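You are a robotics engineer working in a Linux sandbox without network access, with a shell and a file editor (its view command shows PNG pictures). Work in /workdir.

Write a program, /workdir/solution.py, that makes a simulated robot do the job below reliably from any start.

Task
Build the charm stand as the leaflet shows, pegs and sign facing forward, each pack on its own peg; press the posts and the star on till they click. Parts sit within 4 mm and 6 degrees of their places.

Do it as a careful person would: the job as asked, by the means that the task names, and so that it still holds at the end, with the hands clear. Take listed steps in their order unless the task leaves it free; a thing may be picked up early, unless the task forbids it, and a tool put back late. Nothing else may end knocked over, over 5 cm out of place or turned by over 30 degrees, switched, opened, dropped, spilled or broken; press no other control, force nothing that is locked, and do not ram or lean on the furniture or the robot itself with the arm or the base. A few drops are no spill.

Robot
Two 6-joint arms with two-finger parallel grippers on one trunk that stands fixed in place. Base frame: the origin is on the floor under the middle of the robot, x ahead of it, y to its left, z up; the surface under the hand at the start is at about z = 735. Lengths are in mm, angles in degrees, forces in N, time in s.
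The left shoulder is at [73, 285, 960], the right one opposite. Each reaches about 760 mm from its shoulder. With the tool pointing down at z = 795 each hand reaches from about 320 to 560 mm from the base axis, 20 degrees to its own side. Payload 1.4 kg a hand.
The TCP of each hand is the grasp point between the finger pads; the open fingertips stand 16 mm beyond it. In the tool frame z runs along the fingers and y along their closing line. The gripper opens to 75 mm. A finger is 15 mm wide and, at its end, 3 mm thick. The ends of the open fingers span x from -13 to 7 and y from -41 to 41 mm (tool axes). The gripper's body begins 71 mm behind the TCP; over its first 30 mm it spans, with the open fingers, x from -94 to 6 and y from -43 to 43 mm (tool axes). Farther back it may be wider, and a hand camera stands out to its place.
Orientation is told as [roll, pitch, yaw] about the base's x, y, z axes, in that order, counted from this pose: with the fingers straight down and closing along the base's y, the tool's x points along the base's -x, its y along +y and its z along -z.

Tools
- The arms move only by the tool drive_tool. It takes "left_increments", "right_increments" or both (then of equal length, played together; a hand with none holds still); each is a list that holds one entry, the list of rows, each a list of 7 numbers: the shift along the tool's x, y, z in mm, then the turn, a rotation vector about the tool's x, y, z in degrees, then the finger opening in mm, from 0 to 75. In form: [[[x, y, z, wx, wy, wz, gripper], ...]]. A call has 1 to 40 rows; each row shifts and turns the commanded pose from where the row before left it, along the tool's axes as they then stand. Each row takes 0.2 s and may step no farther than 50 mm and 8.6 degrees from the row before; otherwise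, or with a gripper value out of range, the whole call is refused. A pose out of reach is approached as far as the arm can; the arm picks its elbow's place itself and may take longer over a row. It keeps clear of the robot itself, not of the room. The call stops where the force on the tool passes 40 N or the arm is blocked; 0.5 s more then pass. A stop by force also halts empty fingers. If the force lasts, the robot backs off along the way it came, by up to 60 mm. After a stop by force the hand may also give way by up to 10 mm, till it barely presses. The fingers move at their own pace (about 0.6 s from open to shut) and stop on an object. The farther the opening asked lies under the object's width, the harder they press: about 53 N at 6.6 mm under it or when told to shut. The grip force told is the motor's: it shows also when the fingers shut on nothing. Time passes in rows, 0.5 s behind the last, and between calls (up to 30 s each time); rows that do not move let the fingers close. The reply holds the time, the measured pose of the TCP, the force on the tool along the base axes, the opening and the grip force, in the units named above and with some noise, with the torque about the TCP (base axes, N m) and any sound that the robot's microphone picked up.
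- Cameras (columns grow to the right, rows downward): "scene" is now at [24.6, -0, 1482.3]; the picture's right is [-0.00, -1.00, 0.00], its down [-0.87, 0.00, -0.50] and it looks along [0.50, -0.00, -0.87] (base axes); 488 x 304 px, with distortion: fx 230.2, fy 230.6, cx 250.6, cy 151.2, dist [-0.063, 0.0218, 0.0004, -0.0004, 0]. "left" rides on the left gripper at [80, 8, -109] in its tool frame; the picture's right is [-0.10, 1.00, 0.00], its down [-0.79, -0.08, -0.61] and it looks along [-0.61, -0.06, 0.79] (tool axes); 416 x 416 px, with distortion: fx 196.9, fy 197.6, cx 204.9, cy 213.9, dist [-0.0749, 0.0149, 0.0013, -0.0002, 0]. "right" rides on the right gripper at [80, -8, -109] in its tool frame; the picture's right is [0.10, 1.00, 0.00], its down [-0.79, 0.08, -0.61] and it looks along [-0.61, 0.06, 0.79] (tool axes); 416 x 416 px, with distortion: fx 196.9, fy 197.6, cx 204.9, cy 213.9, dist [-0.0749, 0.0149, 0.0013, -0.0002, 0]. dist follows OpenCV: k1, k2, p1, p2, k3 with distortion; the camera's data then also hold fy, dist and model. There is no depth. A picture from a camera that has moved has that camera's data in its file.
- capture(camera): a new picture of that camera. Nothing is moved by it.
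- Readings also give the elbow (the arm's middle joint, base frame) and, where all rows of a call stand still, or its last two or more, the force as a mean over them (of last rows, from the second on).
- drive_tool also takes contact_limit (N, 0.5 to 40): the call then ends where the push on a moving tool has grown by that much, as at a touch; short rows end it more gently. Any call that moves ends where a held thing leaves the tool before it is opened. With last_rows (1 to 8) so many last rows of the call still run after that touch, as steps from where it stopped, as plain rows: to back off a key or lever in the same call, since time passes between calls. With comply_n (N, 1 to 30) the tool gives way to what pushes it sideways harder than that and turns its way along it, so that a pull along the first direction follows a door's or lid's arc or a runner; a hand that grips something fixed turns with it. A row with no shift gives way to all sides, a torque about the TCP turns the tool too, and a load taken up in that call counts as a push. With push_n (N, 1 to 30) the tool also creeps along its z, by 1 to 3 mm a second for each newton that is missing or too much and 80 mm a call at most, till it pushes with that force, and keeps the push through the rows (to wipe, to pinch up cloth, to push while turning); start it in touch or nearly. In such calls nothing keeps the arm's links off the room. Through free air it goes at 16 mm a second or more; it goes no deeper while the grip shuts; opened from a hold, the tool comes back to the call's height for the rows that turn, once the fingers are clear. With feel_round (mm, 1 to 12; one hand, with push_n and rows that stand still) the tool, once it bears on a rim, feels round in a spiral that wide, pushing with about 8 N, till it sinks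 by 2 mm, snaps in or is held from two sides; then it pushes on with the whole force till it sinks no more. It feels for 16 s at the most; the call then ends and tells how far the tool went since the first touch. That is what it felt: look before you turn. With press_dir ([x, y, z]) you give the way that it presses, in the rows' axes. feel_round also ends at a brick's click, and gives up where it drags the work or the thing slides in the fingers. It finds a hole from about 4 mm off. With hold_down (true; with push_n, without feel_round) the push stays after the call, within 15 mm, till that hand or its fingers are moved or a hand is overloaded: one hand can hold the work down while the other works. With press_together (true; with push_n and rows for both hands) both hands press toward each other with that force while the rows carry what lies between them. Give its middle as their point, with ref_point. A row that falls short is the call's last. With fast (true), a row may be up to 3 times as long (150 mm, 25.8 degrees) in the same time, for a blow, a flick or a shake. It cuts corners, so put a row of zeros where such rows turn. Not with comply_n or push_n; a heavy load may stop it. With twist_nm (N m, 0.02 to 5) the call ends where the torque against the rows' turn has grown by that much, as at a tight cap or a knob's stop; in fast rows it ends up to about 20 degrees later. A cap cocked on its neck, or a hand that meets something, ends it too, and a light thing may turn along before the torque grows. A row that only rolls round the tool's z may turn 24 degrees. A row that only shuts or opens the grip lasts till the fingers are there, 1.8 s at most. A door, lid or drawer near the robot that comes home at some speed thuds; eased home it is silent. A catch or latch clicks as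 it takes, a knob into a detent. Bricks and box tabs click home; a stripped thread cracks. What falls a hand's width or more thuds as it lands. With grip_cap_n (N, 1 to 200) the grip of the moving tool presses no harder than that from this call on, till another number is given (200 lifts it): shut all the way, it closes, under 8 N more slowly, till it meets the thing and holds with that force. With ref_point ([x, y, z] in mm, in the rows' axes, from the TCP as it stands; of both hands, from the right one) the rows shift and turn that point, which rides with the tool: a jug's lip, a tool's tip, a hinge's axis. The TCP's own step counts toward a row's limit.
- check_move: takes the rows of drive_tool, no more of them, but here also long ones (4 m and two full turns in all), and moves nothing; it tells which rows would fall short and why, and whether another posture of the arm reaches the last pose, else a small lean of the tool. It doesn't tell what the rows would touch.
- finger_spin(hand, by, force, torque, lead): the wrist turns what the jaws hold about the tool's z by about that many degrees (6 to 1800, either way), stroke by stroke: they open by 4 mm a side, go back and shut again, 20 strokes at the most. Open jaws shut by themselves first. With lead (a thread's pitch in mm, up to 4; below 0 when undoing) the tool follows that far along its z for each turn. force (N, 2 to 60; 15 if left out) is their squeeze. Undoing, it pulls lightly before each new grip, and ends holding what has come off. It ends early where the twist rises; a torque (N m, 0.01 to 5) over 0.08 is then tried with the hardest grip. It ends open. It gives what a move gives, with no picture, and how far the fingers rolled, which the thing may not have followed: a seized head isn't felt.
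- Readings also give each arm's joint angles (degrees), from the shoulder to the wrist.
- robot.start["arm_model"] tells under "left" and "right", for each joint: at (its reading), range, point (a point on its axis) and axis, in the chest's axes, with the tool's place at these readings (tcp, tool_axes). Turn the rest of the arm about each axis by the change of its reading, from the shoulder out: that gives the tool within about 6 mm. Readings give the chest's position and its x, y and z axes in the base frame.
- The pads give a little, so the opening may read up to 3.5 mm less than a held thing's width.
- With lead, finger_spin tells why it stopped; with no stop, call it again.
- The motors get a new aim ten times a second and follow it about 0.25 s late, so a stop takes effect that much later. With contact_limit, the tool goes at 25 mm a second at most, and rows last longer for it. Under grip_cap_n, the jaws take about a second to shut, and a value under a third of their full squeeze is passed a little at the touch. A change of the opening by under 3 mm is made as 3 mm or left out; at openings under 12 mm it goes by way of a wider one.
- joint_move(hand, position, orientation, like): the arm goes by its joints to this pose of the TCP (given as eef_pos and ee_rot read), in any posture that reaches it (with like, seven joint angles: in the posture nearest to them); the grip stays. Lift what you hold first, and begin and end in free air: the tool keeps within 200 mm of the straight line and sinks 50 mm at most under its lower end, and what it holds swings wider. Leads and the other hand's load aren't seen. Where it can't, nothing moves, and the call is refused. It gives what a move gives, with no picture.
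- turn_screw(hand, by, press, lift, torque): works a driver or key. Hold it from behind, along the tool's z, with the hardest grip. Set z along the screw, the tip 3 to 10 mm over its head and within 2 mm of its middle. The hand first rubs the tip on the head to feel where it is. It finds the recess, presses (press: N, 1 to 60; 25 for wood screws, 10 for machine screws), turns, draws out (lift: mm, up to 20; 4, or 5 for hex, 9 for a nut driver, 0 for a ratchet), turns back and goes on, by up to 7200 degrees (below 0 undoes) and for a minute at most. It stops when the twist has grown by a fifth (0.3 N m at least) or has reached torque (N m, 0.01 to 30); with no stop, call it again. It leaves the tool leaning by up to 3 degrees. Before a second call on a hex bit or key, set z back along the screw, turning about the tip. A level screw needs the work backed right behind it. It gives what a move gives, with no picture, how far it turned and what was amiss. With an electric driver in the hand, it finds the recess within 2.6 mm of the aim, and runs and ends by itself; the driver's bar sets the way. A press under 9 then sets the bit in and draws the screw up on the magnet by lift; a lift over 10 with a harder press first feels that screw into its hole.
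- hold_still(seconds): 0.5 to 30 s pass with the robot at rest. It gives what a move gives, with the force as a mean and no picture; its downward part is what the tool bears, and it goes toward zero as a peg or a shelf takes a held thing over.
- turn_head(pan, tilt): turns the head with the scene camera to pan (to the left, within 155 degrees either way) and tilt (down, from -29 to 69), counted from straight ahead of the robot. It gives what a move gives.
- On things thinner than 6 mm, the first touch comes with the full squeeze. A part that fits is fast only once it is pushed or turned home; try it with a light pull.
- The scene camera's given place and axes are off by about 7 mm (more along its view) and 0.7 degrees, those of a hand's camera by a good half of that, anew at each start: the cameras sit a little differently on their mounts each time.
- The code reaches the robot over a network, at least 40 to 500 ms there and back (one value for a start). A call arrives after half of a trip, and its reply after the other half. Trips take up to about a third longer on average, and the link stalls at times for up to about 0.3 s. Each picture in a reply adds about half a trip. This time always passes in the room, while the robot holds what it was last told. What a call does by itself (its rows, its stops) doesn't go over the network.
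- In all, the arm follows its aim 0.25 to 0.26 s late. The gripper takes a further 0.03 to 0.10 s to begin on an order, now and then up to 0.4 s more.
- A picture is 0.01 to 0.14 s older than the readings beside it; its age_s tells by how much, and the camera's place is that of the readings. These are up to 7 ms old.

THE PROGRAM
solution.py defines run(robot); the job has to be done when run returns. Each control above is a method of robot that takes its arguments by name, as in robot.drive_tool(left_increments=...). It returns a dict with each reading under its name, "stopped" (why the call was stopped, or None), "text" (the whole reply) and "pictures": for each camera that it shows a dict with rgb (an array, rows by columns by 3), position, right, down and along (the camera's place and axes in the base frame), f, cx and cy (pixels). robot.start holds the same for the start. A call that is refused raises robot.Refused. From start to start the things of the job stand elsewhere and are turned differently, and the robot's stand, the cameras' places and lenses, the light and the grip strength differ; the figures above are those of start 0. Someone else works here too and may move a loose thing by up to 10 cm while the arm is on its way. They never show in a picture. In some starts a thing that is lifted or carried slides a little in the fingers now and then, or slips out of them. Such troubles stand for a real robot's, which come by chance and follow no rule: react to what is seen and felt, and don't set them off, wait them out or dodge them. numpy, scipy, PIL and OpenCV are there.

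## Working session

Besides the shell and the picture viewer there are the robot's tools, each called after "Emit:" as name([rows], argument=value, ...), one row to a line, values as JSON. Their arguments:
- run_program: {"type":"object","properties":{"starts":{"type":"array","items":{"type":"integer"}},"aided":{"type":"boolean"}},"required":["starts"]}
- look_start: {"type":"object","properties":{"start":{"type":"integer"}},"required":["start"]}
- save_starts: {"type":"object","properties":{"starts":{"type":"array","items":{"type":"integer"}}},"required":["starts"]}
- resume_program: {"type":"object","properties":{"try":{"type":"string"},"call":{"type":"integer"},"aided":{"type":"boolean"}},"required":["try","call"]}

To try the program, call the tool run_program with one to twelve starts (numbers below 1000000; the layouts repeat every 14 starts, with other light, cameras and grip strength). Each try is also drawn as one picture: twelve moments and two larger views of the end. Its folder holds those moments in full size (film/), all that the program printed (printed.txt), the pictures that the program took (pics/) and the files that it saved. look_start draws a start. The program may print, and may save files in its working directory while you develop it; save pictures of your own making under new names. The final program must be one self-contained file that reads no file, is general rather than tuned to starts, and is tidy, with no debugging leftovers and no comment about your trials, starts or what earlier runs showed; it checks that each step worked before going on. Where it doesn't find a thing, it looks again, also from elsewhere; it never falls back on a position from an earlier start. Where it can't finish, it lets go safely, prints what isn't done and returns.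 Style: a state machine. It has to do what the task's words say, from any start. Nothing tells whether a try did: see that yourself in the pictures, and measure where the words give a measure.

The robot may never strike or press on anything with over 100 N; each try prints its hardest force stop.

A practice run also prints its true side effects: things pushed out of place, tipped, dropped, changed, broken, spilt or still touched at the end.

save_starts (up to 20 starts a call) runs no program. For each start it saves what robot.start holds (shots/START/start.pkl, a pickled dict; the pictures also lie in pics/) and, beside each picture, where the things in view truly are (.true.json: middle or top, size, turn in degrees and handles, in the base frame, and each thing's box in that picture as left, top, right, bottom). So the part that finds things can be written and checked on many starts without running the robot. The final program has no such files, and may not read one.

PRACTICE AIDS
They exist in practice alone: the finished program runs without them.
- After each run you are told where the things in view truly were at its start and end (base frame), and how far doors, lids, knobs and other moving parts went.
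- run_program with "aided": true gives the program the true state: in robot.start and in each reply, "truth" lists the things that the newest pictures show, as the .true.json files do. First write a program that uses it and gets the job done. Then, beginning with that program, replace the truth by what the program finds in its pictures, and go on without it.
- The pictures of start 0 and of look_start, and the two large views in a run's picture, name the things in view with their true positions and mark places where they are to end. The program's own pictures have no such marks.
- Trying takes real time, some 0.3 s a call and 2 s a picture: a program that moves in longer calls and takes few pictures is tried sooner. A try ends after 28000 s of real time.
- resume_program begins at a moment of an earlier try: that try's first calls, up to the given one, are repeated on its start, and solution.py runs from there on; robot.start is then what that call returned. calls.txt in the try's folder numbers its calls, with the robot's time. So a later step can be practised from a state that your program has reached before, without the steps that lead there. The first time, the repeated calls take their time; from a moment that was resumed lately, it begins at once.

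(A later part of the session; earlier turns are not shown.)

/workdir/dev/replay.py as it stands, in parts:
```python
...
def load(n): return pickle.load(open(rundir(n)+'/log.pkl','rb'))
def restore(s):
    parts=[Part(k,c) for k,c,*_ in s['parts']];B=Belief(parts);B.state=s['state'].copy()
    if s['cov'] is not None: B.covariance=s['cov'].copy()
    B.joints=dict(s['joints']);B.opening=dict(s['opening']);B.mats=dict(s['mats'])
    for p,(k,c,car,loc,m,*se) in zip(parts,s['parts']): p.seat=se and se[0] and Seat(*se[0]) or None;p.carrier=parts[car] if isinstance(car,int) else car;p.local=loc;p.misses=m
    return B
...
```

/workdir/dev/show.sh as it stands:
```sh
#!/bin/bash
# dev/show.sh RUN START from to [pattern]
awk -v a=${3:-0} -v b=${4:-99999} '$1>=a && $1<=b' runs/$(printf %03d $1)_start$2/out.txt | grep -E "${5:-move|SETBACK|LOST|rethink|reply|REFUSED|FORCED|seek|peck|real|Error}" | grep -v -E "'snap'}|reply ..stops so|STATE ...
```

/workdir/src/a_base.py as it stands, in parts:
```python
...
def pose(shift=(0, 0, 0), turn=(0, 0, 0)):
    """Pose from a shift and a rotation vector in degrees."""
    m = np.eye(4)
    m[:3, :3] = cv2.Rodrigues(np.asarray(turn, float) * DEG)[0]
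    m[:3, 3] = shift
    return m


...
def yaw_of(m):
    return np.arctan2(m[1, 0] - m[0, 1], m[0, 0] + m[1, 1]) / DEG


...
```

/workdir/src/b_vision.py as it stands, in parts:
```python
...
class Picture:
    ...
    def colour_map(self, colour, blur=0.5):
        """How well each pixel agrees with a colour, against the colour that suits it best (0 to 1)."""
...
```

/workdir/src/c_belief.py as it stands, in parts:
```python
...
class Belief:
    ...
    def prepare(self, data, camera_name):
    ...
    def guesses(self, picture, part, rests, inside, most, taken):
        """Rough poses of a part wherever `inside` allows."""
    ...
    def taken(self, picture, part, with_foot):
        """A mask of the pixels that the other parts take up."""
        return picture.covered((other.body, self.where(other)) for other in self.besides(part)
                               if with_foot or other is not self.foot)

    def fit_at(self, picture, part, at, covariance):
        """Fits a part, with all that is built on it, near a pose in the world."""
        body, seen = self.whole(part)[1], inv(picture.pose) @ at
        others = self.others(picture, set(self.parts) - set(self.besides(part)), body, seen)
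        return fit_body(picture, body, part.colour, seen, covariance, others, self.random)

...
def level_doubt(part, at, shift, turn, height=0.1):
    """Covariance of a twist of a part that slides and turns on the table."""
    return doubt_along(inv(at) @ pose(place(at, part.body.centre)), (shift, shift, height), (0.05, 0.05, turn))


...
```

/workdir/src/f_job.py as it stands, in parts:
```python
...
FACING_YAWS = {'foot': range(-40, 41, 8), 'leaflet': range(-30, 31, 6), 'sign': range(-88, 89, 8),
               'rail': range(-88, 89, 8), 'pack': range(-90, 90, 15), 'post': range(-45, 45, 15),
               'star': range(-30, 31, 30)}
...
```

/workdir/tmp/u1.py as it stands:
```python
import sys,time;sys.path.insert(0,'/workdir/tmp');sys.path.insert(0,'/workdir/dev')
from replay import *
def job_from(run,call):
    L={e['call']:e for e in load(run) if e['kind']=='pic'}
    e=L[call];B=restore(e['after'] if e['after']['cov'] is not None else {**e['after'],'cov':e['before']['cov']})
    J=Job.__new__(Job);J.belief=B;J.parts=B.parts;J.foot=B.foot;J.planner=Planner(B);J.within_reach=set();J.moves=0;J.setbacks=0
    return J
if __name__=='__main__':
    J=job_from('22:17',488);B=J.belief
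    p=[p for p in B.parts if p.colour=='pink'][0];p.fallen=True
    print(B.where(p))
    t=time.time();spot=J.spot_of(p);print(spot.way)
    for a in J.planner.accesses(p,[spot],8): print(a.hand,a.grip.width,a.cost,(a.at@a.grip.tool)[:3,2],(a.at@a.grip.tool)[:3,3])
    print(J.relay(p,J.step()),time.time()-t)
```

```bash
cd /workdir; sed -n 461,890p src/f_job.py
```

```text
        return self.calibrate

    def calibrate(self):
        """Looks at the parts with each hand from several sides, which shows how the arms and cameras truly sit."""
        foot = self.belief.where(self.foot)[:3, 3] if self.foot.local is not None else SWEEP[0]
        for hand, side in SIDES.items():
            places = [self.belief.where(part)[:3, 3] for part in self.belief.known() if part.loose]
            middle = np.mean([at for at in places if side * (at[1] - foot[1]) > 0] or [foot], 0)
            for target, pitch, yaw in ((foot + 40 * side * Y, 20, -20 * side), ((foot + middle) / 2, 35, -40 * side),
                                       (middle, 15, -75 * side), (middle, 35, 10 * side)):
                if self.view(hand, target, pitch, yaw):
                    picture = self.look(hand, fingers=True)
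                    for part in self.missing():
                        self.seek(picture, part)
        return self.choose

    def search(self):
        """Looks for each missing part where the head seems to see it, where it was last, and all over the table."""
        belief, sought = self.belief, set()
        for hand in SIDES:
            self.park(hand)
        picture = self.look('scene', self.pushed())
        while part := next((part for part in self.missing() if part not in sought), None):
            sought.add(part)
            glimpse = belief.locate(part, [picture], belief.leads(picture, part, on_table, False))[0]
            likely = [np.minimum(place(at, part.body.centre), (np.inf, np.inf, TABLE + 60))
                      for at in (glimpse, part.last) if at is not None]
            places = [(target, 4) for target in likely] + [(target, 1) for target in SWEEP]
            if not any(self.inspect(part, target, patience) for target, patience in places):
                print(f'The {part} is not to be seen.')
                part.doubts += 1
                self.setbacks += 4
        return self.plan

    def choose(self):
        """Makes sure of what is built and of where the other parts are."""
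        self.move, self.escape, self.tries = None, None, 0
        if self.setbacks >= MOST_SETBACKS:
            return self.finish
        self.look('scene', self.pushed())
        if self.missing():
            return self.search
        return self.mend if self.unclicked() and self.mends[self.sounds.pops, len(self.built)] < 2 else self.plan

    def plan(self):
        """Picks the next move: a part to its seat if that can be done, else one that makes it possible."""
        index = self.step()
        self.moves += 1
        if self.foot.local is None or self.moves > MOST_MOVES:
            return self.finish
        if index == len(STEPS):
            return self.review
        for part in self.belief.known():
            if part.kind in ('pack', 'star') and part.loose and not part.fallen and self.belief.where(part)[0, 0] < 0:
                self.belief.turn_round(part)
        seats = [seat for seat in STEPS[index] if seat not in self.built]
        pairs = [(seat, part) for seat in (seats[:1] if seats[0].kind == 'post' else seats)
                 for part in self.belief.known() if part.loose and takes(seat, part)]
        urgent = [pair for pair in pairs if self.urgent(pair[1], index)]
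        others = [pair for pair in pairs if pair not in urgent]
        ways = itertools.product((urgent, others), (self.seatings, self.clearings, self.tugs))
        for some, moves in [(pairs, self.rescues), *ways]:
            options = list(filter(None, moves(some, index)))
            if options:
                self.move = min(options, key=lambda option: option[1])[0]
                note('move', self.move.part, self.move.seat, self.move.take, self.move.leave)  # dev
                return self.reach
        print(f'There seems to be no way to go on with the {describe(seats[0])}; looking again.')
        self.setbacks += 4
        for part in {part for _, part in pairs}:
            self.lose(part)
        return self.choose

    # -- states: one move

    def reach(self):
        """Brings the hand before the part, and looks twice on the way whether it still stands as planned."""
        part, _, take, _ = self.move
        if take.opening < self.arm.opening - 3:
            self.arm.set_fingers(take.opening)
        self.arm.asked, known = take.opening, len(self.belief.known())
        for short in (90, 0):
            self.go(take.hand, pose(take.back) @ self.belief.where(part) @ take.grip.tool, short)
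            self.look(take.hand, self.slid(part, 4, 8) | self.pushed())
            if len(self.belief.known()) < known:
                return self.choose
            distance, angle = apart(self.belief.where(part), take.at)
            if distance > 5 or angle > 6:
                return self.choose
        if not part.certain(part.fit):
            part.doubts += 1
            self.lose(part)
            raise Setback(f'the {part} does not lie as it seemed')
        return self.grasp if any(take.grip is grip for grip in GRIPS[part.kind]) else self.tug

    def tug(self):
        """Pinches a part as it lies, draws it out and puts it down again; it is then looked for anew."""
        part, _, take, leave = self.move
        self.shut_fingers()
        self.planner.failures.append((take.hand, self.arm.tool))
        self.belief.hand_over(part, take.hand)
        self.arm.shift(3 * Z)
        self.arm.shift((leave.at - take.at)[:3, 3] - 3 * Z)
        self.escape = pose(leave.back) @ self.arm.tool
        return self.abandon

    def shut_fingers(self):
        part, _, take, _ = self.move
        self.escape = self.arm.tool
        self.arm.approach(self.belief.where(part) @ take.grip.tool, np.zeros(3), -unit(take.back), 1.2, 1.5)
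        self.arm.set_fingers(0, PACK_SQUEEZE if part.kind == 'pack' else 200)
        note('closed', self.arm.opening)  # dev

    def grasp(self):
        part, _, take, _ = self.move
        belief, arm = self.belief, self.arm
        way = self.spot_of(part).way
        self.shut_fingers()
        if not take.grip.width - 4 < arm.opening < take.grip.width + 3:
            self.lose(part)
            raise Setback(f'the fingers missed the {part}')
        self.clicks_before = self.sounds.clicks
        belief.hand_over(part, take.hand)
        belief.loosen(part, doubt_along(take.grip.tool, (0.7, 2, 0.7), (2, 1, 2)))
        belief.tie(part, take.hand, inv(take.grip.tool), (50, 0.7, 50), (1.5, 50, 1.5), take.grip.tool)
        self.escape = pose(way) @ arm.tool
        arm.shift(way[2] * Z)
        if way[:2].any():
            arm.slide(self.escape)
        return self.carry

    def carry(self):
        """Takes the part to where its last straight way begins, and checks that the grip still suits the goal."""
        part, seat, take, leave = self.move
        for short in (100, 0):
            self.escape = None
            if not self.go(take.hand, self.tool_for(self.way(part.kind) if seat else LIFT), short) and short:
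                continue
            self.escape = self.arm.tool
            self.belief.loosen(part, self.slipped(0.4, 0.6, 0.4))
            self.look_at_work()
            for planned, true in ((leave.grip.tool, inv(part.local)), (leave.at, self.target())):
                distance, angle = apart(planned, true)
                if distance > 6 or angle > 4:
                    return self.rethink
        return self.set_down if seat is None else self.hang if part.kind == 'pack' else self.fit_on

    def rethink(self):
        """Plans anew for the held part, with the grip as it truly is."""
        part, seat, take, _ = self.move
        take = take._replace(grip=take.grip._replace(tool=inv(part.local)))
        self.moves += 1
        leave = None
        if seat and self.moves < MOST_MOVES:
            spot = self.spot_for(seat, part)
            options = (self.planner.access(take.hand, part, take.grip, spot._replace(at=at))
                       for at in alike(part, spot.at))
            leave = min(filter(None, options), key=lambda access: access.cost, default=None)
        if leave is None:
            option = self.moves < MOST_MOVES + 3 and self.relay(part, last_step(part), take)
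            if not option:
                return self.abandon
            seat, leave = None, option[0].leave
        self.move = Move(part, seat, take, leave)
        note('rethink', part, seat, leave)  # dev
        return self.carry

    def line_up(self, offset, way):
        """Brings the held part along `way` to its goal, shifted by `offset`, till a picture agrees."""
        part = self.move.part
        points, within = JOINTS[part.kind].points, JOINTS[part.kind].within
        for attempt in range(5):
            self.arm.approach(self.tool_for(offset), place(part.local, points), way, 0.6 * within, 1.0 + within / 3)
            self.look_at_work()
            miss = self.misfit() - offset
            aside = np.linalg.norm(miss - np.outer(miss @ way, way), axis=1).max()
            note('line_up', miss.ravel(), twist_between(self.target(), self.belief.where(part))[3:] / DEG)  # dev
            if aside < within * (1 + attempt / 4) and apart(self.target(), self.belief.where(part))[1] < 3:
                return
        raise Setback(f'the {part} does not line up')

    def lower(self, height, load, stride):
        """Lowers the held part till it is that high over its goal or the arm bears that load; returns its height."""
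        part = self.move.part
        middle = JOINTS[part.kind].points.mean(0)
        floor = place(self.target(), middle)[2]
        return self.arm.sink(place(part.local, middle), floor + height, load, stride) - floor

    def fit_on(self):
        """Starts a post, a rail, the sign or the star on what it fits; from a rim it lifts and tries a little aside."""
        part, arm = self.move.part, self.arm
        depth = JOINTS[part.kind].depth
        for peck in range(MOST_PECKS):
            if peck == (part.kind != 'star'):
                self.call_helper()
            self.line_up(turns_about(Z, [137.5 * peck])[0] @ X * 0.45 * max(peck - 1, 0) ** 0.5 + (depth + 3) * Z, -Z)
            self.free = arm.bearing
            over = self.lower(depth - 4, self.free + 3 + peck / 5, 5)
            self.belief.loosen(self.foot, self.slid(self.foot, 0.7, 0.2)[self.foot])
            self.belief.loosen(part, self.slipped(0.3, 0.6, 0.2))
            note('peck', peck, over - depth, arm.bearing - self.free, self.misfit().ravel())  # dev
            if over + GIVE * max(arm.bearing - self.free, 0) < depth - 3:
                return self.press_on if part.kind in SNAPPED else self.slide_on
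            arm.step((depth + 8 - over) * Z)
        raise Setback(f'the {part} does not go on')

    def slide_on(self):
        """Lowers a rail or the sign along the tenons, once a picture shows that both its ends are on them."""
        part = self.move.part
        depth = JOINTS[part.kind].depth
        self.look_at_work()
        if self.misfit()[:, 2].max() > depth - 2:
            self.lower(depth - 7, self.free + 3, 3)
            self.look_at_work()
        note('started', self.misfit().ravel())  # dev
        if self.misfit()[:, 2].max() > depth - 2:
            raise Setback(f'one end of the {part} does not go on')
        self.lower(1, self.free + 4.5, 5)
        note('slid', self.misfit().ravel(), self.arm.bearing - self.free)  # dev
        return self.let_go

    def press_on(self):
        """Lowers a post or the star onto its catch and presses till it clicks, unless the grip is too flat."""
        part, snaps = self.move.part, self.sounds.snaps
        self.lower(2, self.free + 5, 4)
        self.lower(-3, self.free + 4, 1.5)
        if self.sounds.snaps == snaps and self.arm.tool[2, 2] < -0.55:
            self.arm.press(part.local[:3, 3], self.free)
        return self.let_go

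    def hang(self):
        """Threads a pack onto its peg and lowers it."""
        part, seat, _, _ = self.move
        arm, depth = self.arm, JOINTS['pack'].depth
        peg = self.belief.where(self.built[Seat('rail', 'white', seat.tier, 0)])[:3, 0]
        self.line_up(PACK_LIFT * Z - (depth + 5) * peg, peg)
        arm.shift((depth - 7) * peg, 2)
        self.belief.loosen(self.foot, self.slid(self.foot, 1.5, 0.5)[self.foot])
        self.look_at_work()
        note('threaded', self.misfit().ravel())  # dev
        if self.misfit()[0] @ peg < -depth + 5:
            raise Setback(f'the {part} is not on its peg')
        arm.approach(self.tool_for(2 * Z), place(part.local, JOINTS['pack'].points), peg, 1.3, 2.5, 1.0, 6)
        note('hung', self.misfit().ravel())  # dev
        return self.let_go

    def set_down(self):
        part, arm = self.move.part, self.arm
        arm.approach(self.tool_for(4 * Z), place(part.local, JOINTS[part.kind].points), -Z, 2.0, 1.2)
        self.lower(-0.5, arm.bearing + 4, 2)
        return self.let_go

    def let_go(self):
        part, seat, take, leave = self.move
        belief, arm = self.belief, self.arm
        at, goal = belief.where(part), seat and self.goal(seat)
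        arm.set_fingers(leave.opening)
        belief.let_wander(take.hand, 0.7)
        if seat:
            belief.put(part, self.foot, inv(belief.where(self.foot)) @ goal, JOINTS[part.kind].play + spread(0.5, 0.3))
            belief.loosen(self.foot, self.slid(self.foot, 2, 0.7)[self.foot])
            for other in self.built.values():
                if other.kind in ('rail', 'pack') and other.seat.tier == seat.tier - (part.kind == 'post'):
                    belief.loosen(other, JOINTS[other.kind].play / 2)
        else:
            at = level(part.body, at, leave.at)
            belief.put(part, None, at, level_doubt(part, at, 2, 3))
            self.within_reach.add(part)
        self.escape = pose(leave.back) @ arm.tool
        arm.slide(self.escape, 2)
        return self.check

    def check(self):
        """Looks whether the part sits where it was let go, and again from elsewhere if it doesn't seem to."""
        part, seat, take, _ = self.move
        self.escape = None
        if seat is None:
            self.look(take.hand, self.slid(part, 5, 8))
            return self.choose
        if self.clicked():
            self.belief.tie(part, self.foot, seat_on_foot(seat), *SNAPPED[part.kind])
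            part.seat = seat
            self.look(take.hand, self.pushed())
            return self.choose
        self.look(take.hand, {part: JOINTS[part.kind].slack} | self.pushed())
        if not (part.plain(part.fit) and self.sits(part, seat, 2.8)):
            doubt = JOINTS[part.kind].slack if part.plain(part.fit) else spread(4, 5)
            for hand in (other_hand(take.hand), take.hand):
                if self.view(hand, self.belief.middle(part), 35, -45 * SIDES[hand], 240):
                    self.look(hand, {part: doubt} | self.pushed())
                    break
        if not part.plain(part.fit):
            self.lose(part)
        elif self.sits(part, seat):
            part.seat = seat
        return self.choose

    def sits(self, part, seat, within=3.7):
        points = np.r_[JOINTS[part.kind].points, [part.body.centre]]
        miss = np.linalg.norm(place(part.local, points) - place(seat_on_foot(seat), points), axis=1).max()
        note('sits', part, miss, part.local[:3, 3] - seat_on_foot(seat)[:3, 3], twist_between(seat_on_foot(seat), part.local)[3:] / DEG)  # dev
        return miss < within and apart(part.local, seat_on_foot(seat))[1] < 5.5

    # -- states: troubles and the end

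    def recover(self):
        """Backs out after a setback, and goes on with what is in the hand or looks over the table."""
        self.setbacks += 1
        if self.move is None:
            return self.choose
        (part, _, take, leave), arm = self.move, self.arm
        escape, self.escape = self.escape, None
        self.tries += 1
        if part.carrier == take.hand and self.clicked():
            return self.let_go
        if part.carrier == take.hand and arm.opening < max(take.grip.width - 4.5, 1):
            part.fallen = True
            self.lose(part)
        holding = part.carrier == take.hand
        self.planner.failures.append((take.hand, (leave if holding else take).at @ take.grip.tool))
        if not holding and arm.asked < take.grip.width:
            arm.set_fingers(take.opening)
        if escape is not None:
            arm.slide(escape)
        if not holding:
            return self.check if part.carrier is self.foot and not part.seat else self.choose
        if self.tries > 4:
            return self.abandon
        if self.tries > 2 or self.setbacks >= MOST_SETBACKS:
            self.move = Move(part, None, take, leave)
        self.look('scene', self.pushed())
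        self.find_in_hand()
        return self.rethink

    def mend(self):
        """Presses with the shut fingers on the star and on top of each column of posts, till all have clicked."""
        self.mends[self.sounds.pops, len(self.built)] += 1
        tops = {}
        for seat in sorted(self.built, key=SEATS.index):
            for y in {'post': [seat.y], 'sign': [STUD_APART, -STUD_APART], 'star': [0]}.get(seat.kind, []):
                tops[y] = place(seat_on_foot(seat), (0, y - seat.y, TOPS[seat.kind]))
        for top in reversed(tops.values()):
            if self.unclicked():
                self.press_at(top)
        return self.choose

    def press_at(self, top):
        found = self.planner.poke(place(self.belief.where(self.foot), top))
        if found is None:
            return
        hand, turn = found
        arm, tips = self.arms[hand], FINGERTIPS

        def tool(over):
            return pose(place(self.belief.where(self.foot), top) + over * Z) @ turn @ pose(-tips)

        self.go(hand, tool(30))
        arm.set_fingers(0)
        self.look(hand, self.pushed())
        arm.approach(tool(7), tips, -Z, 1.0, 2.0)
        free = arm.bearing
        if arm.sink(tips, place(tool(-4), tips)[2], free + 4, 1.5) > place(tool(-3), tips)[2]:
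            arm.press(tips, free)
        arm.shift(30 * Z)
        for part in self.built.values():
            self.belief.loosen(part, JOINTS[part.kind].play + spread((0.3, 0.3, 1.5), 0.4))
        self.look(hand, self.pushed())

    def abandon(self):
        """Lowers what the hand holds, where it is, till it touches, and lets go."""
        part, arm = self.move.part, self.arm
        start, free = arm.tool, arm.bearing
        for _ in range(50):
            lowest = place(self.belief.where(part), part.body.rims)[:, 2].min() - TABLE
            if arm.bearing > free + 7 or min(lowest, self.planner.headroom(arm.hand, arm.tool) - 3) < 1:
                break
            arm.shift(-np.clip(lowest / 3, 2, 6) * Z)
        self.lose(part)
        arm.set_fingers(max(arm.opening + 12, self.move.leave.opening))
        arm.slide(start)
        if self.escape is not None:
            arm.slide(self.escape)
        return self.choose

    def review(self):
        """Looks at the finished stand from the front; a part that is off its seat is put on again."""
        middle = place(self.belief.where(self.foot), (0, 0, 110))
        for hand, side in SIDES.items():
            if self.view(hand, middle, 35, -25 * side, 300):
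                slack = {part: JOINTS[part.kind].slack for part in self.built.values() if part.kind != 'post'}
                self.look(hand, slack | self.pushed())
                break
        for seat, part in self.built.items():
            if not self.sits(part, seat) and part.kind == 'pack':
                part.seat = None
        return self.finish if len(self.built) == len(SEATS) else self.choose

    def finish(self):
        self.move = None
        for hand in SIDES:
            self.park(hand)

    def run(self):
        state = self.begin
        while state and self.setbacks < MOST_SETBACKS + 5:
            try:
                note('STATE', state.__name__)  # dev
                state = state()
            except (Setback, self.robot.Refused) as setback:
                print(f'Setback: {setback}.')
                note('SETBACK', setback)  # dev
                state = self.recover
        left = [describe(seat) for seat in SEATS if seat not in self.built or not self.sits(self.built[seat], seat)]
        print('Not done: ' + ', '.join(left) + '.' if left else 'The stand is built.')


def run(robot):
    robot = start_notes(robot)  # dev
    try:  # dev
        Job(robot).run()
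    finally:  # dev
        end_notes()  # dev
```

```bash
cd /workdir; cat src/d_motion.py; cat src/e_plan.py
```

```text
from c_belief import *  # dev


# ---------------------------------------------------------------- moving an arm

JOINT_STIFFNESS = np.array([6, 6, 6, 0.21, 0.21, 0.21])  # N m per degree that a joint is short of its command
GIVE = 1 / 6  # mm per N by which the tool of a loaded arm lies higher than the readings tell


class Setback(Exception):
    """Something did not go as planned; the state machine looks again and tries anew."""


def tool_axes(angles):
    """The tool's axes from its roll, pitch and yaw."""
    return Rotation.from_euler('xyz', angles, degrees=True).as_matrix() @ FINGERS_DOWN[:3, :3]


class Arm:
    """Drives one arm, keeps count of its commanded pose, and reports its readings to the belief."""

    def __init__(self, robot, belief, hand, sounds, arms):
        self.robot, self.belief, self.hand, self.sounds, self.arms = robot, belief, hand, sounds, arms
        self.locate(robot.start)
        self.force, self.bearing, self.asked = np.zeros(3), 0.0, self.opening
        self.command, self.astray = self.told, False

    def locate(self, reply):
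        """Joins the joints' and the tool's readings into one set of joint angles."""
        hand = self.hand
        joints = np.array(reply[f'{hand}_joint angles'], float)[[0, 1, 3, 4, 5, 6]]
        tool, points, axes, _ = (value[0] for value in forward(hand, joints))
        turn = Rotation.from_matrix(tool_axes(reply[f'{hand}_ee_rot']) @ tool[:3, :3].T).as_rotvec()
        misfit = np.r_[reply[f'{hand}_eef_pos'] - tool[:3, 3], turn]
        slope = np.c_[np.cross(axes, tool[:3, 3] - points), axes].T * DEG
        self.joints = joints + slope.T @ np.linalg.solve(slope @ slope.T + spread(0.15, 0.06) / 0.035 ** 2, misfit)
        self.opening = float(np.clip(reply[f'{hand}_gripper_width'], 0, 75))
        self.belief.read(hand, self.joints, self.opening)

    def read(self, reply):
        """Takes in the reply to a move of this arm; the other arm may have crept meanwhile."""
        for arm in self.arms.values():
            arm.locate(reply)
        self.force = np.array(reply[f'{self.hand}_wrist_force'], float)
        self.bearing = self.force[2]
        self.sounds.hear(reply)
        note_drive(self, reply)  # dev
        if reply.get('stopped') or f'{self.hand} hand out of reach' in reply['text']:
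            self.command, self.astray = self.told, not reply.get('stopped')
            raise Setback(f'the {self.hand} arm was stopped: {reply.get("stopped") or "a pose was out of its reach"}')

    @property
    def tool(self):
        """Where the tool truly is."""
        return self.belief.where(self.hand)

    @property
    def told(self):
        """Where the readings put the tool."""
        return forward(self.hand, self.joints).tool[0]

    def commands_for(self, tools):
        """The commands that bring the tool to these poses. They keep their lead, which makes up for the friction."""
        return forward(self.hand, self.belief.joints_for(self.hand, tools)).tool @ inv(self.told) @ self.command

    def jump(self, command):
        """Commands a pose close by outright. That repeats better than rows, and tells where the command lies."""
        position = command[:3, 3].round(1)
        angles = Rotation.from_matrix(command[:3, :3] @ FINGERS_DOWN[:3, :3].T).as_euler('xyz', degrees=True).round(1)
        try:
            reply = self.robot.joint_move(hand=self.hand, position=position.tolist(), orientation=angles.tolist(),
                                          like=np.insert(inverse(self.hand, command)[0], 2, 0).tolist())
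        except self.robot.Refused:
            note('REFUSED', _sys.exc_info()[1])  # dev
            return self.drive([command], 2)
        self.command = frame(*tool_axes(angles).T, position)
        self.read(reply)

    def drive(self, commands, still, **options):
        """Commands these poses one row after the other, and then `still` rows of rest."""
        rows, last = [], self.command
        for command in [*commands, *[None] * still]:
            twist = np.zeros(6) if command is None else twist_between(last, command)
            shift, turn = twist[:3].round(1), (twist[3:] / DEG).round(2)  # the robot takes no finer steps
            last = last @ pose(shift, turn)
            rows.append(([*shift.tolist(), *turn.tolist(), self.asked], last))
        for first in range(0, len(rows), 40):
            some, poses = zip(*rows[first:first + 40])
            reply = self.robot.drive_tool(**{f'{self.hand}_increments': [list(some)]}, **options)
            self.command = poses[-1]
            self.read(reply)

    def follow(self, waypoints, pace=36.0, still=3):
        """Moves through joint waypoints, `pace` mm a row at the most, easing in and out."""
        if self.astray:  # after a pose out of reach, the robot doesn't tell where its command lies
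            self.astray = False
            self.jump(self.command)
        fine = refined(np.vstack([inverse(self.hand, self.command), *waypoints]))
        tools = forward(self.hand, fine).tool
        shifts = np.linalg.norm(np.diff(tools[:, :3, 3], axis=0), axis=1)
        turns = Rotation.from_matrix(np.swapaxes(tools[:-1, :3, :3], 1, 2) @ tools[1:, :3, :3]).magnitude() / DEG
        way = np.r_[0, np.cumsum(np.maximum.reduce([shifts, 5 * turns, 4 * abs(np.diff(fine, axis=0)).max(1)]) + 1e-9)]
        for count in itertools.count(1):
            steps = np.minimum(np.minimum(np.arange(count) + 1, np.arange(count, 0, -1)) / 3, 1) * pace
            if steps.sum() >= way[-1]:
                break
        marks = np.cumsum(steps) / steps.sum() * way[-1]
        self.drive(forward(self.hand, np.array([np.interp(marks, way, column) for column in fine.T]).T).tool, still)

    def slide(self, tool, still=1):
        """Moves the tool straight to a pose."""
        self.follow(inverse(self.hand, self.commands_for(line(self.tool, tool)[1:])), 14.0, still)

    def shift(self, by, still=1):
        self.slide(pose(by) @ self.tool, still)

    def step(self, by):
        """Shifts the tool by a few millimetres."""
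        self.jump(self.commands_for(pose(by) @ self.tool)[0])

    def approach(self, tool, points, way, within, angle, along=1.3, run=8.0):
        """Comes to a pose along `way`, again and again, till these points of the tool end on their lines.

        Friction spoils small steps aside, but the same short run misses by much the same each time.
        """
        points, across = np.reshape(points, (-1, 3)), np.eye(3) - np.outer(way, way)
        free = self.force
        for attempt in range(14):
            if np.linalg.norm(self.force - free) > 17:
                raise Setback(f'the {self.hand} hand meets something')
            here = place(self.tool, points)
            lags = place(tool, points) - here
            here, lag, ease = here.mean(0), lags.mean(0), 1 + attempt / 10
            ahead, aside = lag @ way, np.linalg.norm(lags @ across, axis=1).max()
            turn = Rotation.from_matrix(tool[:3, :3] @ self.tool[:3, :3].T).as_rotvec() / DEG
            note('   run', ahead, (lags @ across).ravel(), turn, self.bearing)  # dev
            if abs(ahead) < along * ease and aside < within * ease and np.linalg.norm(turn) < angle * ease:
                return
            if ahead > run + 4 or aside > 4:
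                self.slide(pose(-run * way) @ tool)
                continue
            swing = np.linalg.norm((lags[0] - lag) @ across)
            askew = np.linalg.norm(turn) > angle * ease or swing > 0.6 * within * ease
            gain = 1 if askew or ahead > run / 2 or aside > 1.5 else 0.6
            aim = pose(here + gain * lag, turn * askew) @ pose(-here) @ self.tool
            start, end = self.commands_for(np.array([pose(-run * way) @ aim, aim]))
            if ahead < run / 2 or aside > 1.5 or askew:
                self.drive([start], 1)
            self.jump(end)
        if np.linalg.norm(place(tool, points) - place(self.tool, points), axis=1).max() > 4:
            raise Setback(f'the {self.hand} arm does not get to its place')

    def sink(self, point, height, load, stride):
        """Steps down till a point of the tool is at that height, or the arm bears that load; returns its height."""
        for _ in range(25):
            over = place(self.tool, point)[2] - height
            note('   sink', over, place(self.tool, point)[:2], self.bearing - load)  # dev
            if over < 0.5 or self.bearing > load:
                break
            self.step(-np.clip(over - 1.5, 1.5, stride) * Z)
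        return place(self.tool, point)[2]

    def press(self, point, free):
        """Presses down at a point of the tool, harder and harder, till it hears a snap.

        Each joint is sent as far past its place as a plumb force needs: a plain step down would push aside.
        """
        snaps = self.sounds.snaps
        for force in range(8, 37, 4):
            tool, points, axes, _ = (value[0] for value in self.belief.posture(self.hand, self.joints))
            torques = np.cross(axes, place(tool, point) - points) @ -Z * force / 1000
            self.follow([np.clip(self.joints + torques / JOINT_STIFFNESS, JOINT_LOW + 1, JOINT_HIGH - 1)], still=2)
            note('   press', force, place(self.tool, point), self.bearing - free)  # dev
            if self.sounds.snaps > snaps or self.bearing > free + 26:
                break
        self.relax()

    def relax(self):
        """Takes the command back to where the arm is, so that it bears on nothing."""
        for _ in range(2):
            self.follow([self.joints], still=2)
            note('   relax', self.tool[:3, 3], self.bearing)  # dev

    def set_fingers(self, opening, squeeze=200):
        self.asked = float(np.clip(opening, 0, 75))
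        self.drive([], 2, grip_cap_n=squeeze)


class Sounds:
    """Counts the clicks of the snap fits: a snap as one goes home, a pop as one is torn out."""

    def __init__(self):
        self.snaps = self.pops = 0

    @property
    def clicks(self):
        return self.snaps - self.pops

    def hear(self, reply):
        heard = str(reply.get('heard') or '')
        self.snaps += heard.count('snap')
        self.pops += heard.count('pop')
from d_motion import *  # dev


# ---------------------------------------------------------------- planning

Grip = namedtuple('Grip', 'tool width cost')
# A place where a part is taken or left, the way it comes by, and whether it goes into a close fit there.
Spot = namedtuple('Spot', 'at way obstacles fitted', defaults=[False])
Access = namedtuple('Access', 'hand grip at back opening cost strain')


def grips_round(point, closing, width, best_pitch, cost=0.0, pad=(-3, 0, 5), lowest=None):
    """Grips that close along a line through a point of a part, with the fingers from any side.

    With `lowest`, the fingers come from above and their tips end at that height.
    """
    grips = []
    pitches = np.arange(-180, 180, 7.5) if lowest is None else np.arange(-45, 76, 7.5)
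    for y, pitch in itertools.product((closing, -closing), pitches):
        z = turns_about(y, [-pitch])[0] @ (X if y[2] else -Z)
        tool = frame(np.cross(y, z), y, z, point) @ pose(-np.array(pad, float))
        if lowest is not None:
            tool[2, 3] += lowest - place(tool, [(6.5, 0, 16), (-3.8, 0, 16)])[:, 2].min()
        grips.append(Grip(tool, width, cost + min(abs(pitch - best_pitch), 60) / 30))
    return grips


def nips(middle, half, closing, cost=3.0):
    """Grips with only the fingertips on a box, from any side: for a part that has fallen close to something."""
    grips = grips_round(middle, closing, 2 * np.dot(half, closing), 0, pad=FINGERTIPS)[::2]
    return [Grip(grip.tool @ pose((9 - (half / np.maximum(abs(grip.tool[:3, 2]), 1e-6)).min()) * Z), grip.width, cost)
            for grip in grips]


FINGERTIPS = np.array([1.3, 0, 16])
GRIPS = {
    'post': [grip for closing in (X, Y) for grip in grips_round((0, 0, 42), closing, 22, 25)
             + grips_round((0, 0, 56), closing, 22, 25, 0.5) + grips_round((0, 0, 0), closing, 10, 25, 2, lowest=70)
             + grips_round((0, 0, 54), closing, 22, 25, 1.5, (0, 0, 11))],
    'pack': grips_round((0, 0, 22), Y, 40, 35) + grips_round((0, 0, 32), Y, 40, 35, 0.5)
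            + grips_round((-3, 0, 35), Y, 40, 20, 1.2, (0, 0, 11))
            + grips_round((0, 0, 31), X, 18, 20, 1) + grips_round((0, 0, 0), X, 2.6, 20, 2.5, lowest=47)
            + [grip for closing in (X, Y) for grip in nips((0, 0, 21), (9, 20, 21), closing)],
    'rail': [grip for y in (-33, 33) for grip in grips_round((0, y, 0), X, 22, 30, 0, (0, 0, 10), lowest=3)]
            + grips_round((0, 33, 7), X, 22, 180, 1, (0, 0, 13)) + grips_round((-5, 33, 7), Z, 14, 0, 3, (0, 0, 8))
            + grips_round((-24, 0, PEG_HEIGHT), Y, 4.6, 45, 4, (1.3, 0, 17)),
    'sign': [grip for y, cost in ((0, 0), (-30, 1.5), (30, 1.5)) for grip in grips_round((0, y, 21), X, 20, 30, cost)]
            + [grip for closing in turns_about(Z, np.arange(0, 180, 30)) @ Y
               for grip in grips_round((0, 0, 0), closing, 5.4, 55, 3, (3.5, 0, 12), lowest=SIGN_TOP + 1.7)]
            + [grip for y in (-25, 25) for grip in grips_round((0, y, 18), Z, 36, 0, 1, (0, 0, 11))],
    'star': grips_round((0, 0, 0), X, 8, 30, 0, lowest=15) + grips_round((0, 0, 25), Y, 32.4, 30, 0.5)
            + grips_round((0, 0, 26), Y, 32.4, 30, 1.5, (0, 0, 10)) + grips_round((0, 0, 23), X, 8, 30, 1.5, (0, 0, 10))
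            + [grip for closing in (X, Y) for grip in grips_round((0, 0, 7), closing, 20, 30, 2, (1, 0, 13))]
            + [grip for side in (-1, 0, 1) for grip in grips_round(
                (0, 3 * side, 13.4 if side else 19.2), unit(Z + side * Y), 38, 0, 3, (1, 0, 13))[::2]],
}
GRIPS = {kind: [grip for grip in grips
                if gap(gripper_body('left', grip.width + 8), grip.tool, BODIES[kind], np.eye(4), 2) > 1]
         for kind, grips in GRIPS.items()}
BULGES = np.array([(90, 0, -118), (40, 0, -120), (-44, 0, -166), (-44, 0, -225),
                   *itertools.product((6, -44, -94), (-44, 44), [-80])])  # of the hand, in the tool's frame
SYMMETRIES = {'post': (0, 90, 180, 270), 'pack': (0, 180), 'star': (0, 180)}
MOVE_COST = 2.5
PARKED = {hand: pose((230, 480 * side, 970)) @ FINGERS_DOWN for hand, side in SIDES.items()}
LIFT = 30 * Z
OVER_ALL = POST_TOP + 12  # what travels this high passes over any loose part, seen or not


def lookalikes(part, at):
    """The poses in which a part looks the same as in this one."""
    return [at @ pose(turn=angle * Z) for angle in SYMMETRIES.get(part.kind, [0])]


def alike(part, at):
    """The poses that serve as well as this one. A pack or star keeps its front as long as that is known."""
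    return lookalikes(part, at) if part.kind == 'post' or part.fallen else [at]


class Planner:
    """Finds grips, places to set a part down, and ways for the arms that touch nothing."""

    def __init__(self, belief):
        self.belief = belief
        self.failures = []

    def obstacles(self, *without):
< truncated lines 289-350 >
...     best = None
        for spare, (along, up) in itertools.product((20, 12, 8), ((40, 15), (0, 45), (45, 0))):
            back, opening = up * Z - along * tool[:3, 2], min(grip.width + spare, 75)
            empty = line(tool, pose(back) @ tool, 12)
            if self.room(hand, empty).min() < 1 or gap(gripper_body(hand, opening), empty, part.body, spot.at, 2) < 1:
                continue
            free = min(loaded, self.clearance(hand, empty, opening, spot.obstacles, loaded))
            cost = grip.cost + strain + max(10 - free, 0) / 3 + (20 - spare) ** 2 / 100
            if free >= 2.5 and (best is None or cost < best.cost):
                best = Access(hand, grip, spot.at, back, opening, cost, strain)
                if free >= min(loaded, 10):
                    break
        return best

    def candidates(self, grips, spot):
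        """The cost of each of a part's grips for each hand, judged by reach alone."""
        tools, costs = spot.at @ np.array([grip.tool for grip in grips]), np.array([grip.cost for grip in grips])
        return np.array([costs + self.strain(hand, tools, spot.fitted) for hand in SIDES])

    def accesses(self, part, spots, most):
        """The best few ways to hold a part at any of these spots."""
        found = []
        for spot, hand, grip in cheapest(np.array([self.candidates(GRIPS[part.kind], spot) for spot in spots]), 300):
            access = self.access(list(SIDES)[hand], part, GRIPS[part.kind][grip], spots[spot])
            if access and len(found := found + [access]) == most:
                break
        return sorted(found, key=lambda access: access.cost)

    def direct(self, part, start, goal):
        """The best pair of accesses that takes a part from one spot to another in one grip."""
        grips, goals = GRIPS[part.kind], [goal._replace(at=at) for at in alike(part, goal.at)]
        costs = self.candidates(grips, start) + np.array([self.candidates(grips, spot) for spot in goals])
        best, least = None, np.inf
        for spot, hand, grip in cheapest(costs, 150):
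            if costs[spot, hand, grip] >= least - 0.3:
                break
            hand, grip = list(SIDES)[hand], grips[grip]
            take = self.access(hand, part, grip, start)
            leave = take and self.access(hand, part, grip, goals[spot])
            if leave and take.cost + leave.cost < least:
                best, least = (take, leave), take.cost + leave.cost
        return best

    def poke(self, point):
        """The hand, and its turn, that can best press down on a point with its shut fingers."""
        turns = np.array([pose(turn=yaw * Z) @ pose(turn=-pitch * Y) @ FINGERS_DOWN
                          for yaw in range(-90, 91, 15) for pitch in range(5, 51, 5)])
        tools = pose(point + 10 * Z) @ turns @ pose(-FINGERTIPS)
        for hand, index in cheapest(np.array([self.strain(hand, tools, True) for hand in SIDES]), 60):
            hand, way = list(SIDES)[hand], line(tools[index], pose(LIFT) @ tools[index])
            if self.room(hand, way).min() > 1 and self.clearance(hand, way, 0, self.obstacles()) > 4:
                return hand, turns[index]
        return None

    def tug(self, part, toward):
        """Two accesses for drawing a part toward a point in a grip that may sit askew on it; None if there are none."""
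        body, at, obstacles = part.body, self.belief.where(part), self.obstacles(part)
        shifts = [shift for length in (80, 40) for shift in turns_about(Z, range(0, 360, 20)) @ X * length + 3 * Z
                  if min(gap(body, line(at, pose(shift) @ at, 5)[1:], *obstacle, 0) for obstacle in obstacles) > -2]
        shifts = sorted(shifts, key=lambda shift: np.linalg.norm(place(at, body.centre) + shift - toward))[:6]
        skews = [(pose(10 * Z, (a, 0, b)) @ pose(-10 * Z), np.hypot(a, b))
                 for a, b in itertools.product(range(-24, 25, 12), repeat=2)]
        grips = [Grip(grip.tool @ skew, grip.width + angle / 5, grip.cost / 2 + angle / 10)
                 for grip in GRIPS[part.kind] for skew, angle in skews if angle < 30]
        for hand, index in cheapest(self.candidates(grips, Spot(at, LIFT, obstacles)), 2500):
            hand, grip = list(SIDES)[hand], grips[index]
            if self.clearance(hand, (at @ grip.tool)[None], grip.width + 8, obstacles, 3) < 3:
                continue
            for shift in shifts:
                take = self.access(hand, part, grip, Spot(at, shift, obstacles))
                leave = take and self.access(hand, part, grip, Spot(pose(shift) @ at, Z, obstacles))
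                if leave:
                    return take, leave
        return None

    def free_places(self, part, obstacles):
        """Poses on the bare table, with a cost for being crowded or far off. Only a fallen part may lie on its side."""
        body, near = part.body, self.belief.where(part)[:3, 3]
        yaws = range(0, 360, 20) if part.fallen or part.kind == 'post' else range(-60, 61, 20)
        rests = [pose(turn=yaw * Z) for yaw in yaws]
        if part.fallen:
            rests += [pose(turn=yaw * Z) @ body.resting(turn)
                      for turn in TOPPLES[part.kind][:2] for yaw in range(0, 360, 30)]
        step = 30 if body.radius > 100 else 45
        places = np.array([pose((x, y, TABLE)) @ rest for x in range(240, 620, step) for y in range(-495, 496, step)
                           for rest in rests])
        points = place(places, body.rims[::len(body.rims) // 50])
        room = np.full(len(places), 60.0)
        for other, at in obstacles:
            close = other.distance(place(inv(at) @ places, body.centre)) < body.radius + 60
            if close.any():
                room[close] = np.minimum(room[close], other.distance(place(inv(at), points[close])).min(1))
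        cost = (60 - room) / 25 + np.linalg.norm(places[:, :3, 3] - near, axis=1) / 200
        return places[room > 18], cost[room > 18]

    def over_table(self, hand, grip, places, skylines):
        """For each skyline, the cost of a grip at each place; infinite where the hand's bulges would meet it."""
        tools = places @ grip.tool
        costs = np.tile(np.float32(grip.cost + self.strain(hand, tools)), (len(skylines), 1))
        reached = np.isfinite(costs[0])
        bulges = place(tools[reached], BULGES)
        columns, rows = np.moveaxis(cells(bulges), -1, 0)
        costs[:, reached] += np.where((skylines[:, rows, columns] > bulges[..., 2] - 15).any(-1), np.inf, 0)
        return costs

    def relay(self, part, start, goal, later, held=None):
        """The first move on the cheapest way to a goal that sets the part down on the table in between.

        Returns its two accesses and the whole way's cost. `later` is what will stand about when the part
        is taken again, and `held` the access by which it is in the hand already. Every hold is first judged
        by reach alone; those on the cheapest way are then checked in full, till that way stands.
        """
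        places, crowding = self.free_places(part, [*start.obstacles, *later])
        if not len(places):
            return None
        holds = [(hand, grip) for hand in SIDES for grip in GRIPS[part.kind]] + ([held[:2]] if held else [])
        ends = [start] + [goal._replace(at=at) for at in alike(part, goal.at)] if goal else [start]
        spots = ends + [Spot(at, LIFT, among) for among in (start.obstacles, later) for at in places]
        skylines = np.array([skyline(among) for among in (start.obstacles, later)])
        puts, takes = np.stack([self.over_table(hand, grip, places, skylines) for hand, grip in holds], -1)
        costs = np.vstack([np.resize(self.candidates(GRIPS[part.kind], spot), len(holds)) for spot in ends]
                          + [puts + crowding[:, None], takes], dtype=np.float32)
        checked = {}
        if held:
            costs[:len(ends), -1] = costs[-len(places):, -1] = costs[0] = np.inf
            costs[0, -1], checked[0, len(holds) - 1] = 0, held
        best, least = None, np.inf
        for attempt in range(250):
            way = cheapest_way(costs, len(ends))
            if way is None or least < sum(costs[link] for link in way) + MOVE_COST * (len(way) // 2) + attempt / 25:
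                break
            for spot, hold in sorted(way):
                if (spot, hold) not in checked:
                    access = checked[spot, hold] = self.access(holds[hold][0], part, holds[hold][1], spots[spot])
                    if not access:
                        costs[:, hold] += 0.2
                        costs[spot] += 0.2 * (spot >= len(ends))
                    costs[spot, hold] += access.cost - holds[hold][1].cost - access.strain if access else np.inf
                if not checked[spot, hold]:
                    break
            total = sum(costs[link] for link in way) + MOVE_COST * (len(way) // 2)
            if total < least:
                best, least = (checked[way[0]], checked[way[1]], total - MOVE_COST), total
        return best

    def route(self, hand, goal, opening, shunned=()):
        """Joint waypoints to a tool pose, lifted and drawn in as far as it takes to pass clear.

        What the hand holds also keeps away from the `shunned` poses.
        """
        belief = self.belief
        held = [part for part in belief.known() if part.carrier == hand]
        obstacles = self.obstacles(*held) + self.arm_obstacles(other_hand(hand))

        def height(tools):
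            return min([self.headroom(hand, tools).min()]
                       + [place(tools @ part.local, part.body.rims[::7])[..., 2].min() - TABLE for part in held])

        def free(tools):
            return min(self.clearance(hand, tools, opening, obstacles, 25), height(tools) + 8,
                       *(gap(part.body, tools @ part.local, body, at, 25) for part in held for body, at in obstacles),
                       *(np.linalg.norm((tools @ part.local - at)[:, :3, 3], axis=1).min() - 4
                         for part in held for at in shunned))

        def detours(tool):
            """Joint paths out from a pose that are no tighter than the pose itself, with their lengths."""
            inward = unit(((60, 300 * SIDES[hand], 0) - tool[:3, 3]) * (1, 1, 0))
            ways = [(0, belief.joints_for(hand, tool))]
            for up, back in itertools.product((0, 30, 60, 100, 150, 220), (0, 50, 110)):
                tools = line(tool, pose(up * Z + back * inward) @ tool, 12)
                if up + back and self.room(hand, tools[1:]).min() > 1 and free(tools[1:]) > tightest:
                    ways.append((np.hypot(up, 1.5 * back), belief.joints_for(hand, tools)))
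            return ways

        def swept(first, last):
            return belief.posture(hand, refined(np.array([first, last]))).tool

        start = belief.where(hand)
        tightest = min(free(start[None]), free(goal[None]), 15) - 1.5
        outs, backs = detours(start), detours(goal)
        best, widest = None, 0
        for (_, out), (_, back) in sorted(itertools.product(outs, backs), key=lambda pair: pair[0][0] + pair[1][0]):
            tools = swept(out[-1], back[-1])
            away = np.minimum(*(np.linalg.norm((tools - end)[:, :2, 3], axis=1) for end in (start, goal))) > 35
            width = max(height(tools[away]) - OVER_ALL + 20, 8) if away.any() else 25
            if width > widest and away.any():
                width = min(width, free(tools[away]))
            if width > widest and (away.all() or free(tools[~away]) > tightest):
                best, widest = np.r_[out[1:], back[::-1]], width
                if width >= 20:
                    break
        for margin in (16, 8):
            if widest < margin - 3:
                found = self.ramble(*([path for _, path in ways] for ways in (outs, backs)),
                                    lambda first, last: free(swept(first, last)) > margin)
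                best, widest = (best, widest) if found is None else (found, margin)
        if widest < 4:
            raise Setback(f'no clear way for the {hand} arm')
        return best

    def ramble(self, outs, backs, clear):
        """Joins two sets of joint paths by growing them toward random postures; None if they don't meet."""
        ends = np.array([path[-1] for path in outs + backs])
        low, high = np.maximum(ends.min(0) - 15, JOINT_LOW + 4), np.minimum(ends.max(0) + 15, JOINT_HIGH - 4)
        vias = self.belief.random.uniform(low, high, (120, 6))
        for via in sorted(vias, key=lambda via: sum(np.linalg.norm(via - paths[0][-1]) for paths in (outs, backs))):
            nearest = [min(paths, key=lambda path: np.linalg.norm(path[-1] - via)) for paths in (outs, backs)]
            reached = [clear(via, via) and clear(path[-1], via) for path in nearest]
            if all(reached):
                return np.r_[nearest[0][1:], [via], nearest[1][::-1]]
            for paths, path, grown in zip((outs, backs), nearest, reached):
                paths += [np.r_[path, [via]]] * bool(grown)
        return None


def cells(points):
    return np.clip(np.int32(points[..., :2] / 10 + (0, 75)), 0, 149)


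def skyline(obstacles):
    """The obstacles' heights, in cells of a centimetre."""
    heights = np.zeros((150, 150), np.float32)
    pieces = [place(at, corners) for body, at in obstacles for corners in body.corners]
    for points in sorted(pieces, key=lambda points: points[:, 2].max()):
        cv2.fillConvexPoly(heights, cv2.convexHull(cells(points)), points[:, 2].max())
    return cv2.dilate(heights, np.ones((3, 3)))


def cheapest(costs, most):
    """Indices of the lowest finite costs, in order."""
    order = np.argsort(costs, axis=None)[:most]
    return zip(*np.unravel_index(order[np.isfinite(costs.ravel()[order])], costs.shape))


def cheapest_way(costs, ends):
    """The cheapest chain of (spot, hold) from the start over places on the table to a goal, or None.

    The rows of `costs` are the start and the goals (`ends` in all), the places to put down at,
    and the same places to take from.
    """
    puts, takes = np.split(costs[ends:], 2)
    onward = costs[1:ends].min(0) if ends > 1 else np.zeros(costs.shape[1], costs.dtype)
    stages, best, least = [], None, np.inf
    while len(stages) < 4 and least > (len(stages) + 1) * (MOVE_COST + 2):
        again = takes + onward
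        down = puts + again.min(1, keepdims=True) + MOVE_COST
        stages.insert(0, (down, again))
        onward = down.min(0)
        if (costs[0] + onward).min() < least:
            best, least = ((costs[0] + onward).argmin(), list(stages)), (costs[0] + onward).min()
    if best is None:
        return None
    way = [(0, best[0])]
    for down, again in best[1]:
        stop = down[:, way[-1][1]].argmin()
        way += [(ends + stop, way[-1][1]), (ends + len(puts) + stop, again[stop].argmin())]
    return way + [(1 + costs[1:ends, way[-1][1]].argmin(), way[-1][1])] if ends > 1 else way
```

```bash
cd /workdir; W=220 dev/show.sh 33 85 0 20 "seek|pic" | head -50; cat tmp/x3.py
```

```text
6 pic scene 
6 seek foot (0.62 0.53 1.00) [725.1 -177.9 735 ]/8
6 seek leaflet (0.78 1.00 0.83) [677.7 -93.1 735 ]/8
6 seek sign (0.90 0.88 1.00) [587.3 66.4 735 ]/1
6 seek rail (0.83 1.00 1.00) [317.6 206.1 735 ]/20
6 seek rail (0.76 1.00 1.00) [541.9 187.7 735 ]/-1
6 seek red pack (0.84 0.76 1.00) [474.4 -329 735 ]/-22
6 seek yellow pack (0.80 0.44 1.00) [274.5 -228.9 735 ]/7
6 seek blue pack (0.82 0.92 1.00) [561.1 -445.1 735 ]/16
6 seek pink pack (0.69 0.99 1.00) [297.6 -312.4 735 ]/6
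6 seek purple pack (0.69 0.99 1.00) [414.3 -384.7 735 ]/6
6 seek green pack (0.74 0.95 1.00) [378.8 -514.7 735 ]/-14
6 seek post (0.80 0.97 1.00) [609.1 -441.9 735 ]/-25
6 seek post (0.79 0.97 1.00) [596.1 -393.6 735 ]/-54
6 seek post (0.78 0.99 1.00) [513.9 -260.6 735 ]/-7
6 seek post (0.81 0.98 0.88) [574.3 -289.6 735 ]/-15
6 seek star (0.76 0.89 1.00) [588.2 -240.5 735 ]/29
6 pic scene foot:62/52/100
8 pic L foot:59/76/45
10 pic L foot:69/66/40 blue:67/0/49!
12 pic L foot:69/84/21
14 pic L foot:76/35/42
17 pic R foot:67/85/51 post:22/94/100!
19 pic R foot:58/65/57 sign:33/62/96! rail:27/59/100! post:20/0/94! post:18/51/100! post:20/36/100!
19 seek post (0.77 1.00 0.83) [613.5 -459.3 735 ]/-17
import sys;sys.path[:0]=['/workdir/dev','/workdir/tmp']
from u1 import *
import t4
from f_job import *
np.set_printoptions(precision=0,suppress=True,linewidth=200)
e=[e for e in load('30:57') if e['kind']=='pic'][0]
B=restore(e['before']);J=Job.__new__(Job);J.belief=B;J.parts=B.parts;J.foot=B.foot;J.within_reach=set()
d=dict(e['data']);d['rgb']=cv2.imdecode(d['rgb'],1)
pic=B.prepare(d,'scene')
for p in B.parts:
    ok=J.seek(pic,p)
    if p.kind=='post' or not ok: print(p,ok,ok and (B.where(p)[:3,3],p.fit[2:]))
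```

```bash
cd /workdir; python3 dev/replay.py 33:85 "[6]" 2.5 1 "(0,0,488,304)" raw; cat > tmp/y1.py <<'E'
import sys;sys.path[:0]=['/workdir/dev','/workdir/tmp']
from u1 import *
from f_job import *
np.set_printoptions(precision=2,suppress=True,linewidth=200)
e=[e for e in load('33:85') if e['kind']=='pic'][0]
B=restore(e['before'])
d=dict(e['data']);d['rgb']=cv2.imdecode(d['rgb'],1)
pic=B.prepare(d,'scene')
print(pic.mat)
p=B.foot
for rough in B.guesses(pic,p,[(np.eye(4),FACING_YAWS['foot'])],on_table,10,B.taken(pic,p,True)):
    fit=B.fit_at(pic,p,rough,level_doubt(p,rough,3,6,1.5))
    print(rough[:3,3],yaw_of(rough),fit and fit[2:])
at=pose((433,-100,735))
fit=B.fit_at(pic,p,at,level_doubt(p,at,6,6,1.5));print(fit[2:],(pic.pose@fit.pose)[:3,3])
cv2.imwrite('tmp/b.png',cv2.resize(np.uint8(255*pic.colour_map('wood',1.0)[0]),None,fx=2,fy=2))
E
python3 tmp/y1.py
```

```text
[-0.11  0.08]
[ 718.1  -181.27  735.  ] 8.0 (np.float64(0.6270598441656997), np.float32(0.46358266), np.float64(1.0))
[ 718.1 -174.3  735. ] 8.0 (np.float64(0.6309003305947006), np.float32(0.50174946), np.float64(1.0))
[ 711.13 -174.3   735.  ] 8.0 (np.float64(0.6312936862905901), np.float32(0.5017619), np.float64(1.0))
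[ 725.08 -181.27  735.  ] 0.0 (np.float64(0.6236503551485245), np.float32(0.48536864), np.float64(1.0))
[ 732.05 -181.27  735.  ] 16.0 (np.float64(0.6245189658469894), np.float32(0.5263872), np.float64(1.0))
[ 704.16 -181.27  735.  ] -8.0 (np.float64(0.6450417016953559), np.float32(0.366355), np.float64(1.0))
[ 725.08 -188.24  735.  ] 24.0 (np.float64(0.6023967938758489), np.float32(0.47547263), np.float64(1.0))
[432.26 -69.72 735.  ] 0.0 (np.float64(0.6078150601195716), np.float32(0.32406253), np.float64(1.0))
[425.28 -69.72 735.  ] 0.0 (np.float64(0.6044113367229563), np.float32(0.32988873), np.float64(1.0))
[ 745.99 -188.24  735.  ] -16.0 (np.float64(0.4550821538723196), np.float32(0.2996898), np.float64(1.0))
(np.float64(0.8982654218856824), np.float32(0.37972578), np.float64(1.0)) [ 431.87 -105.    734.99]
```

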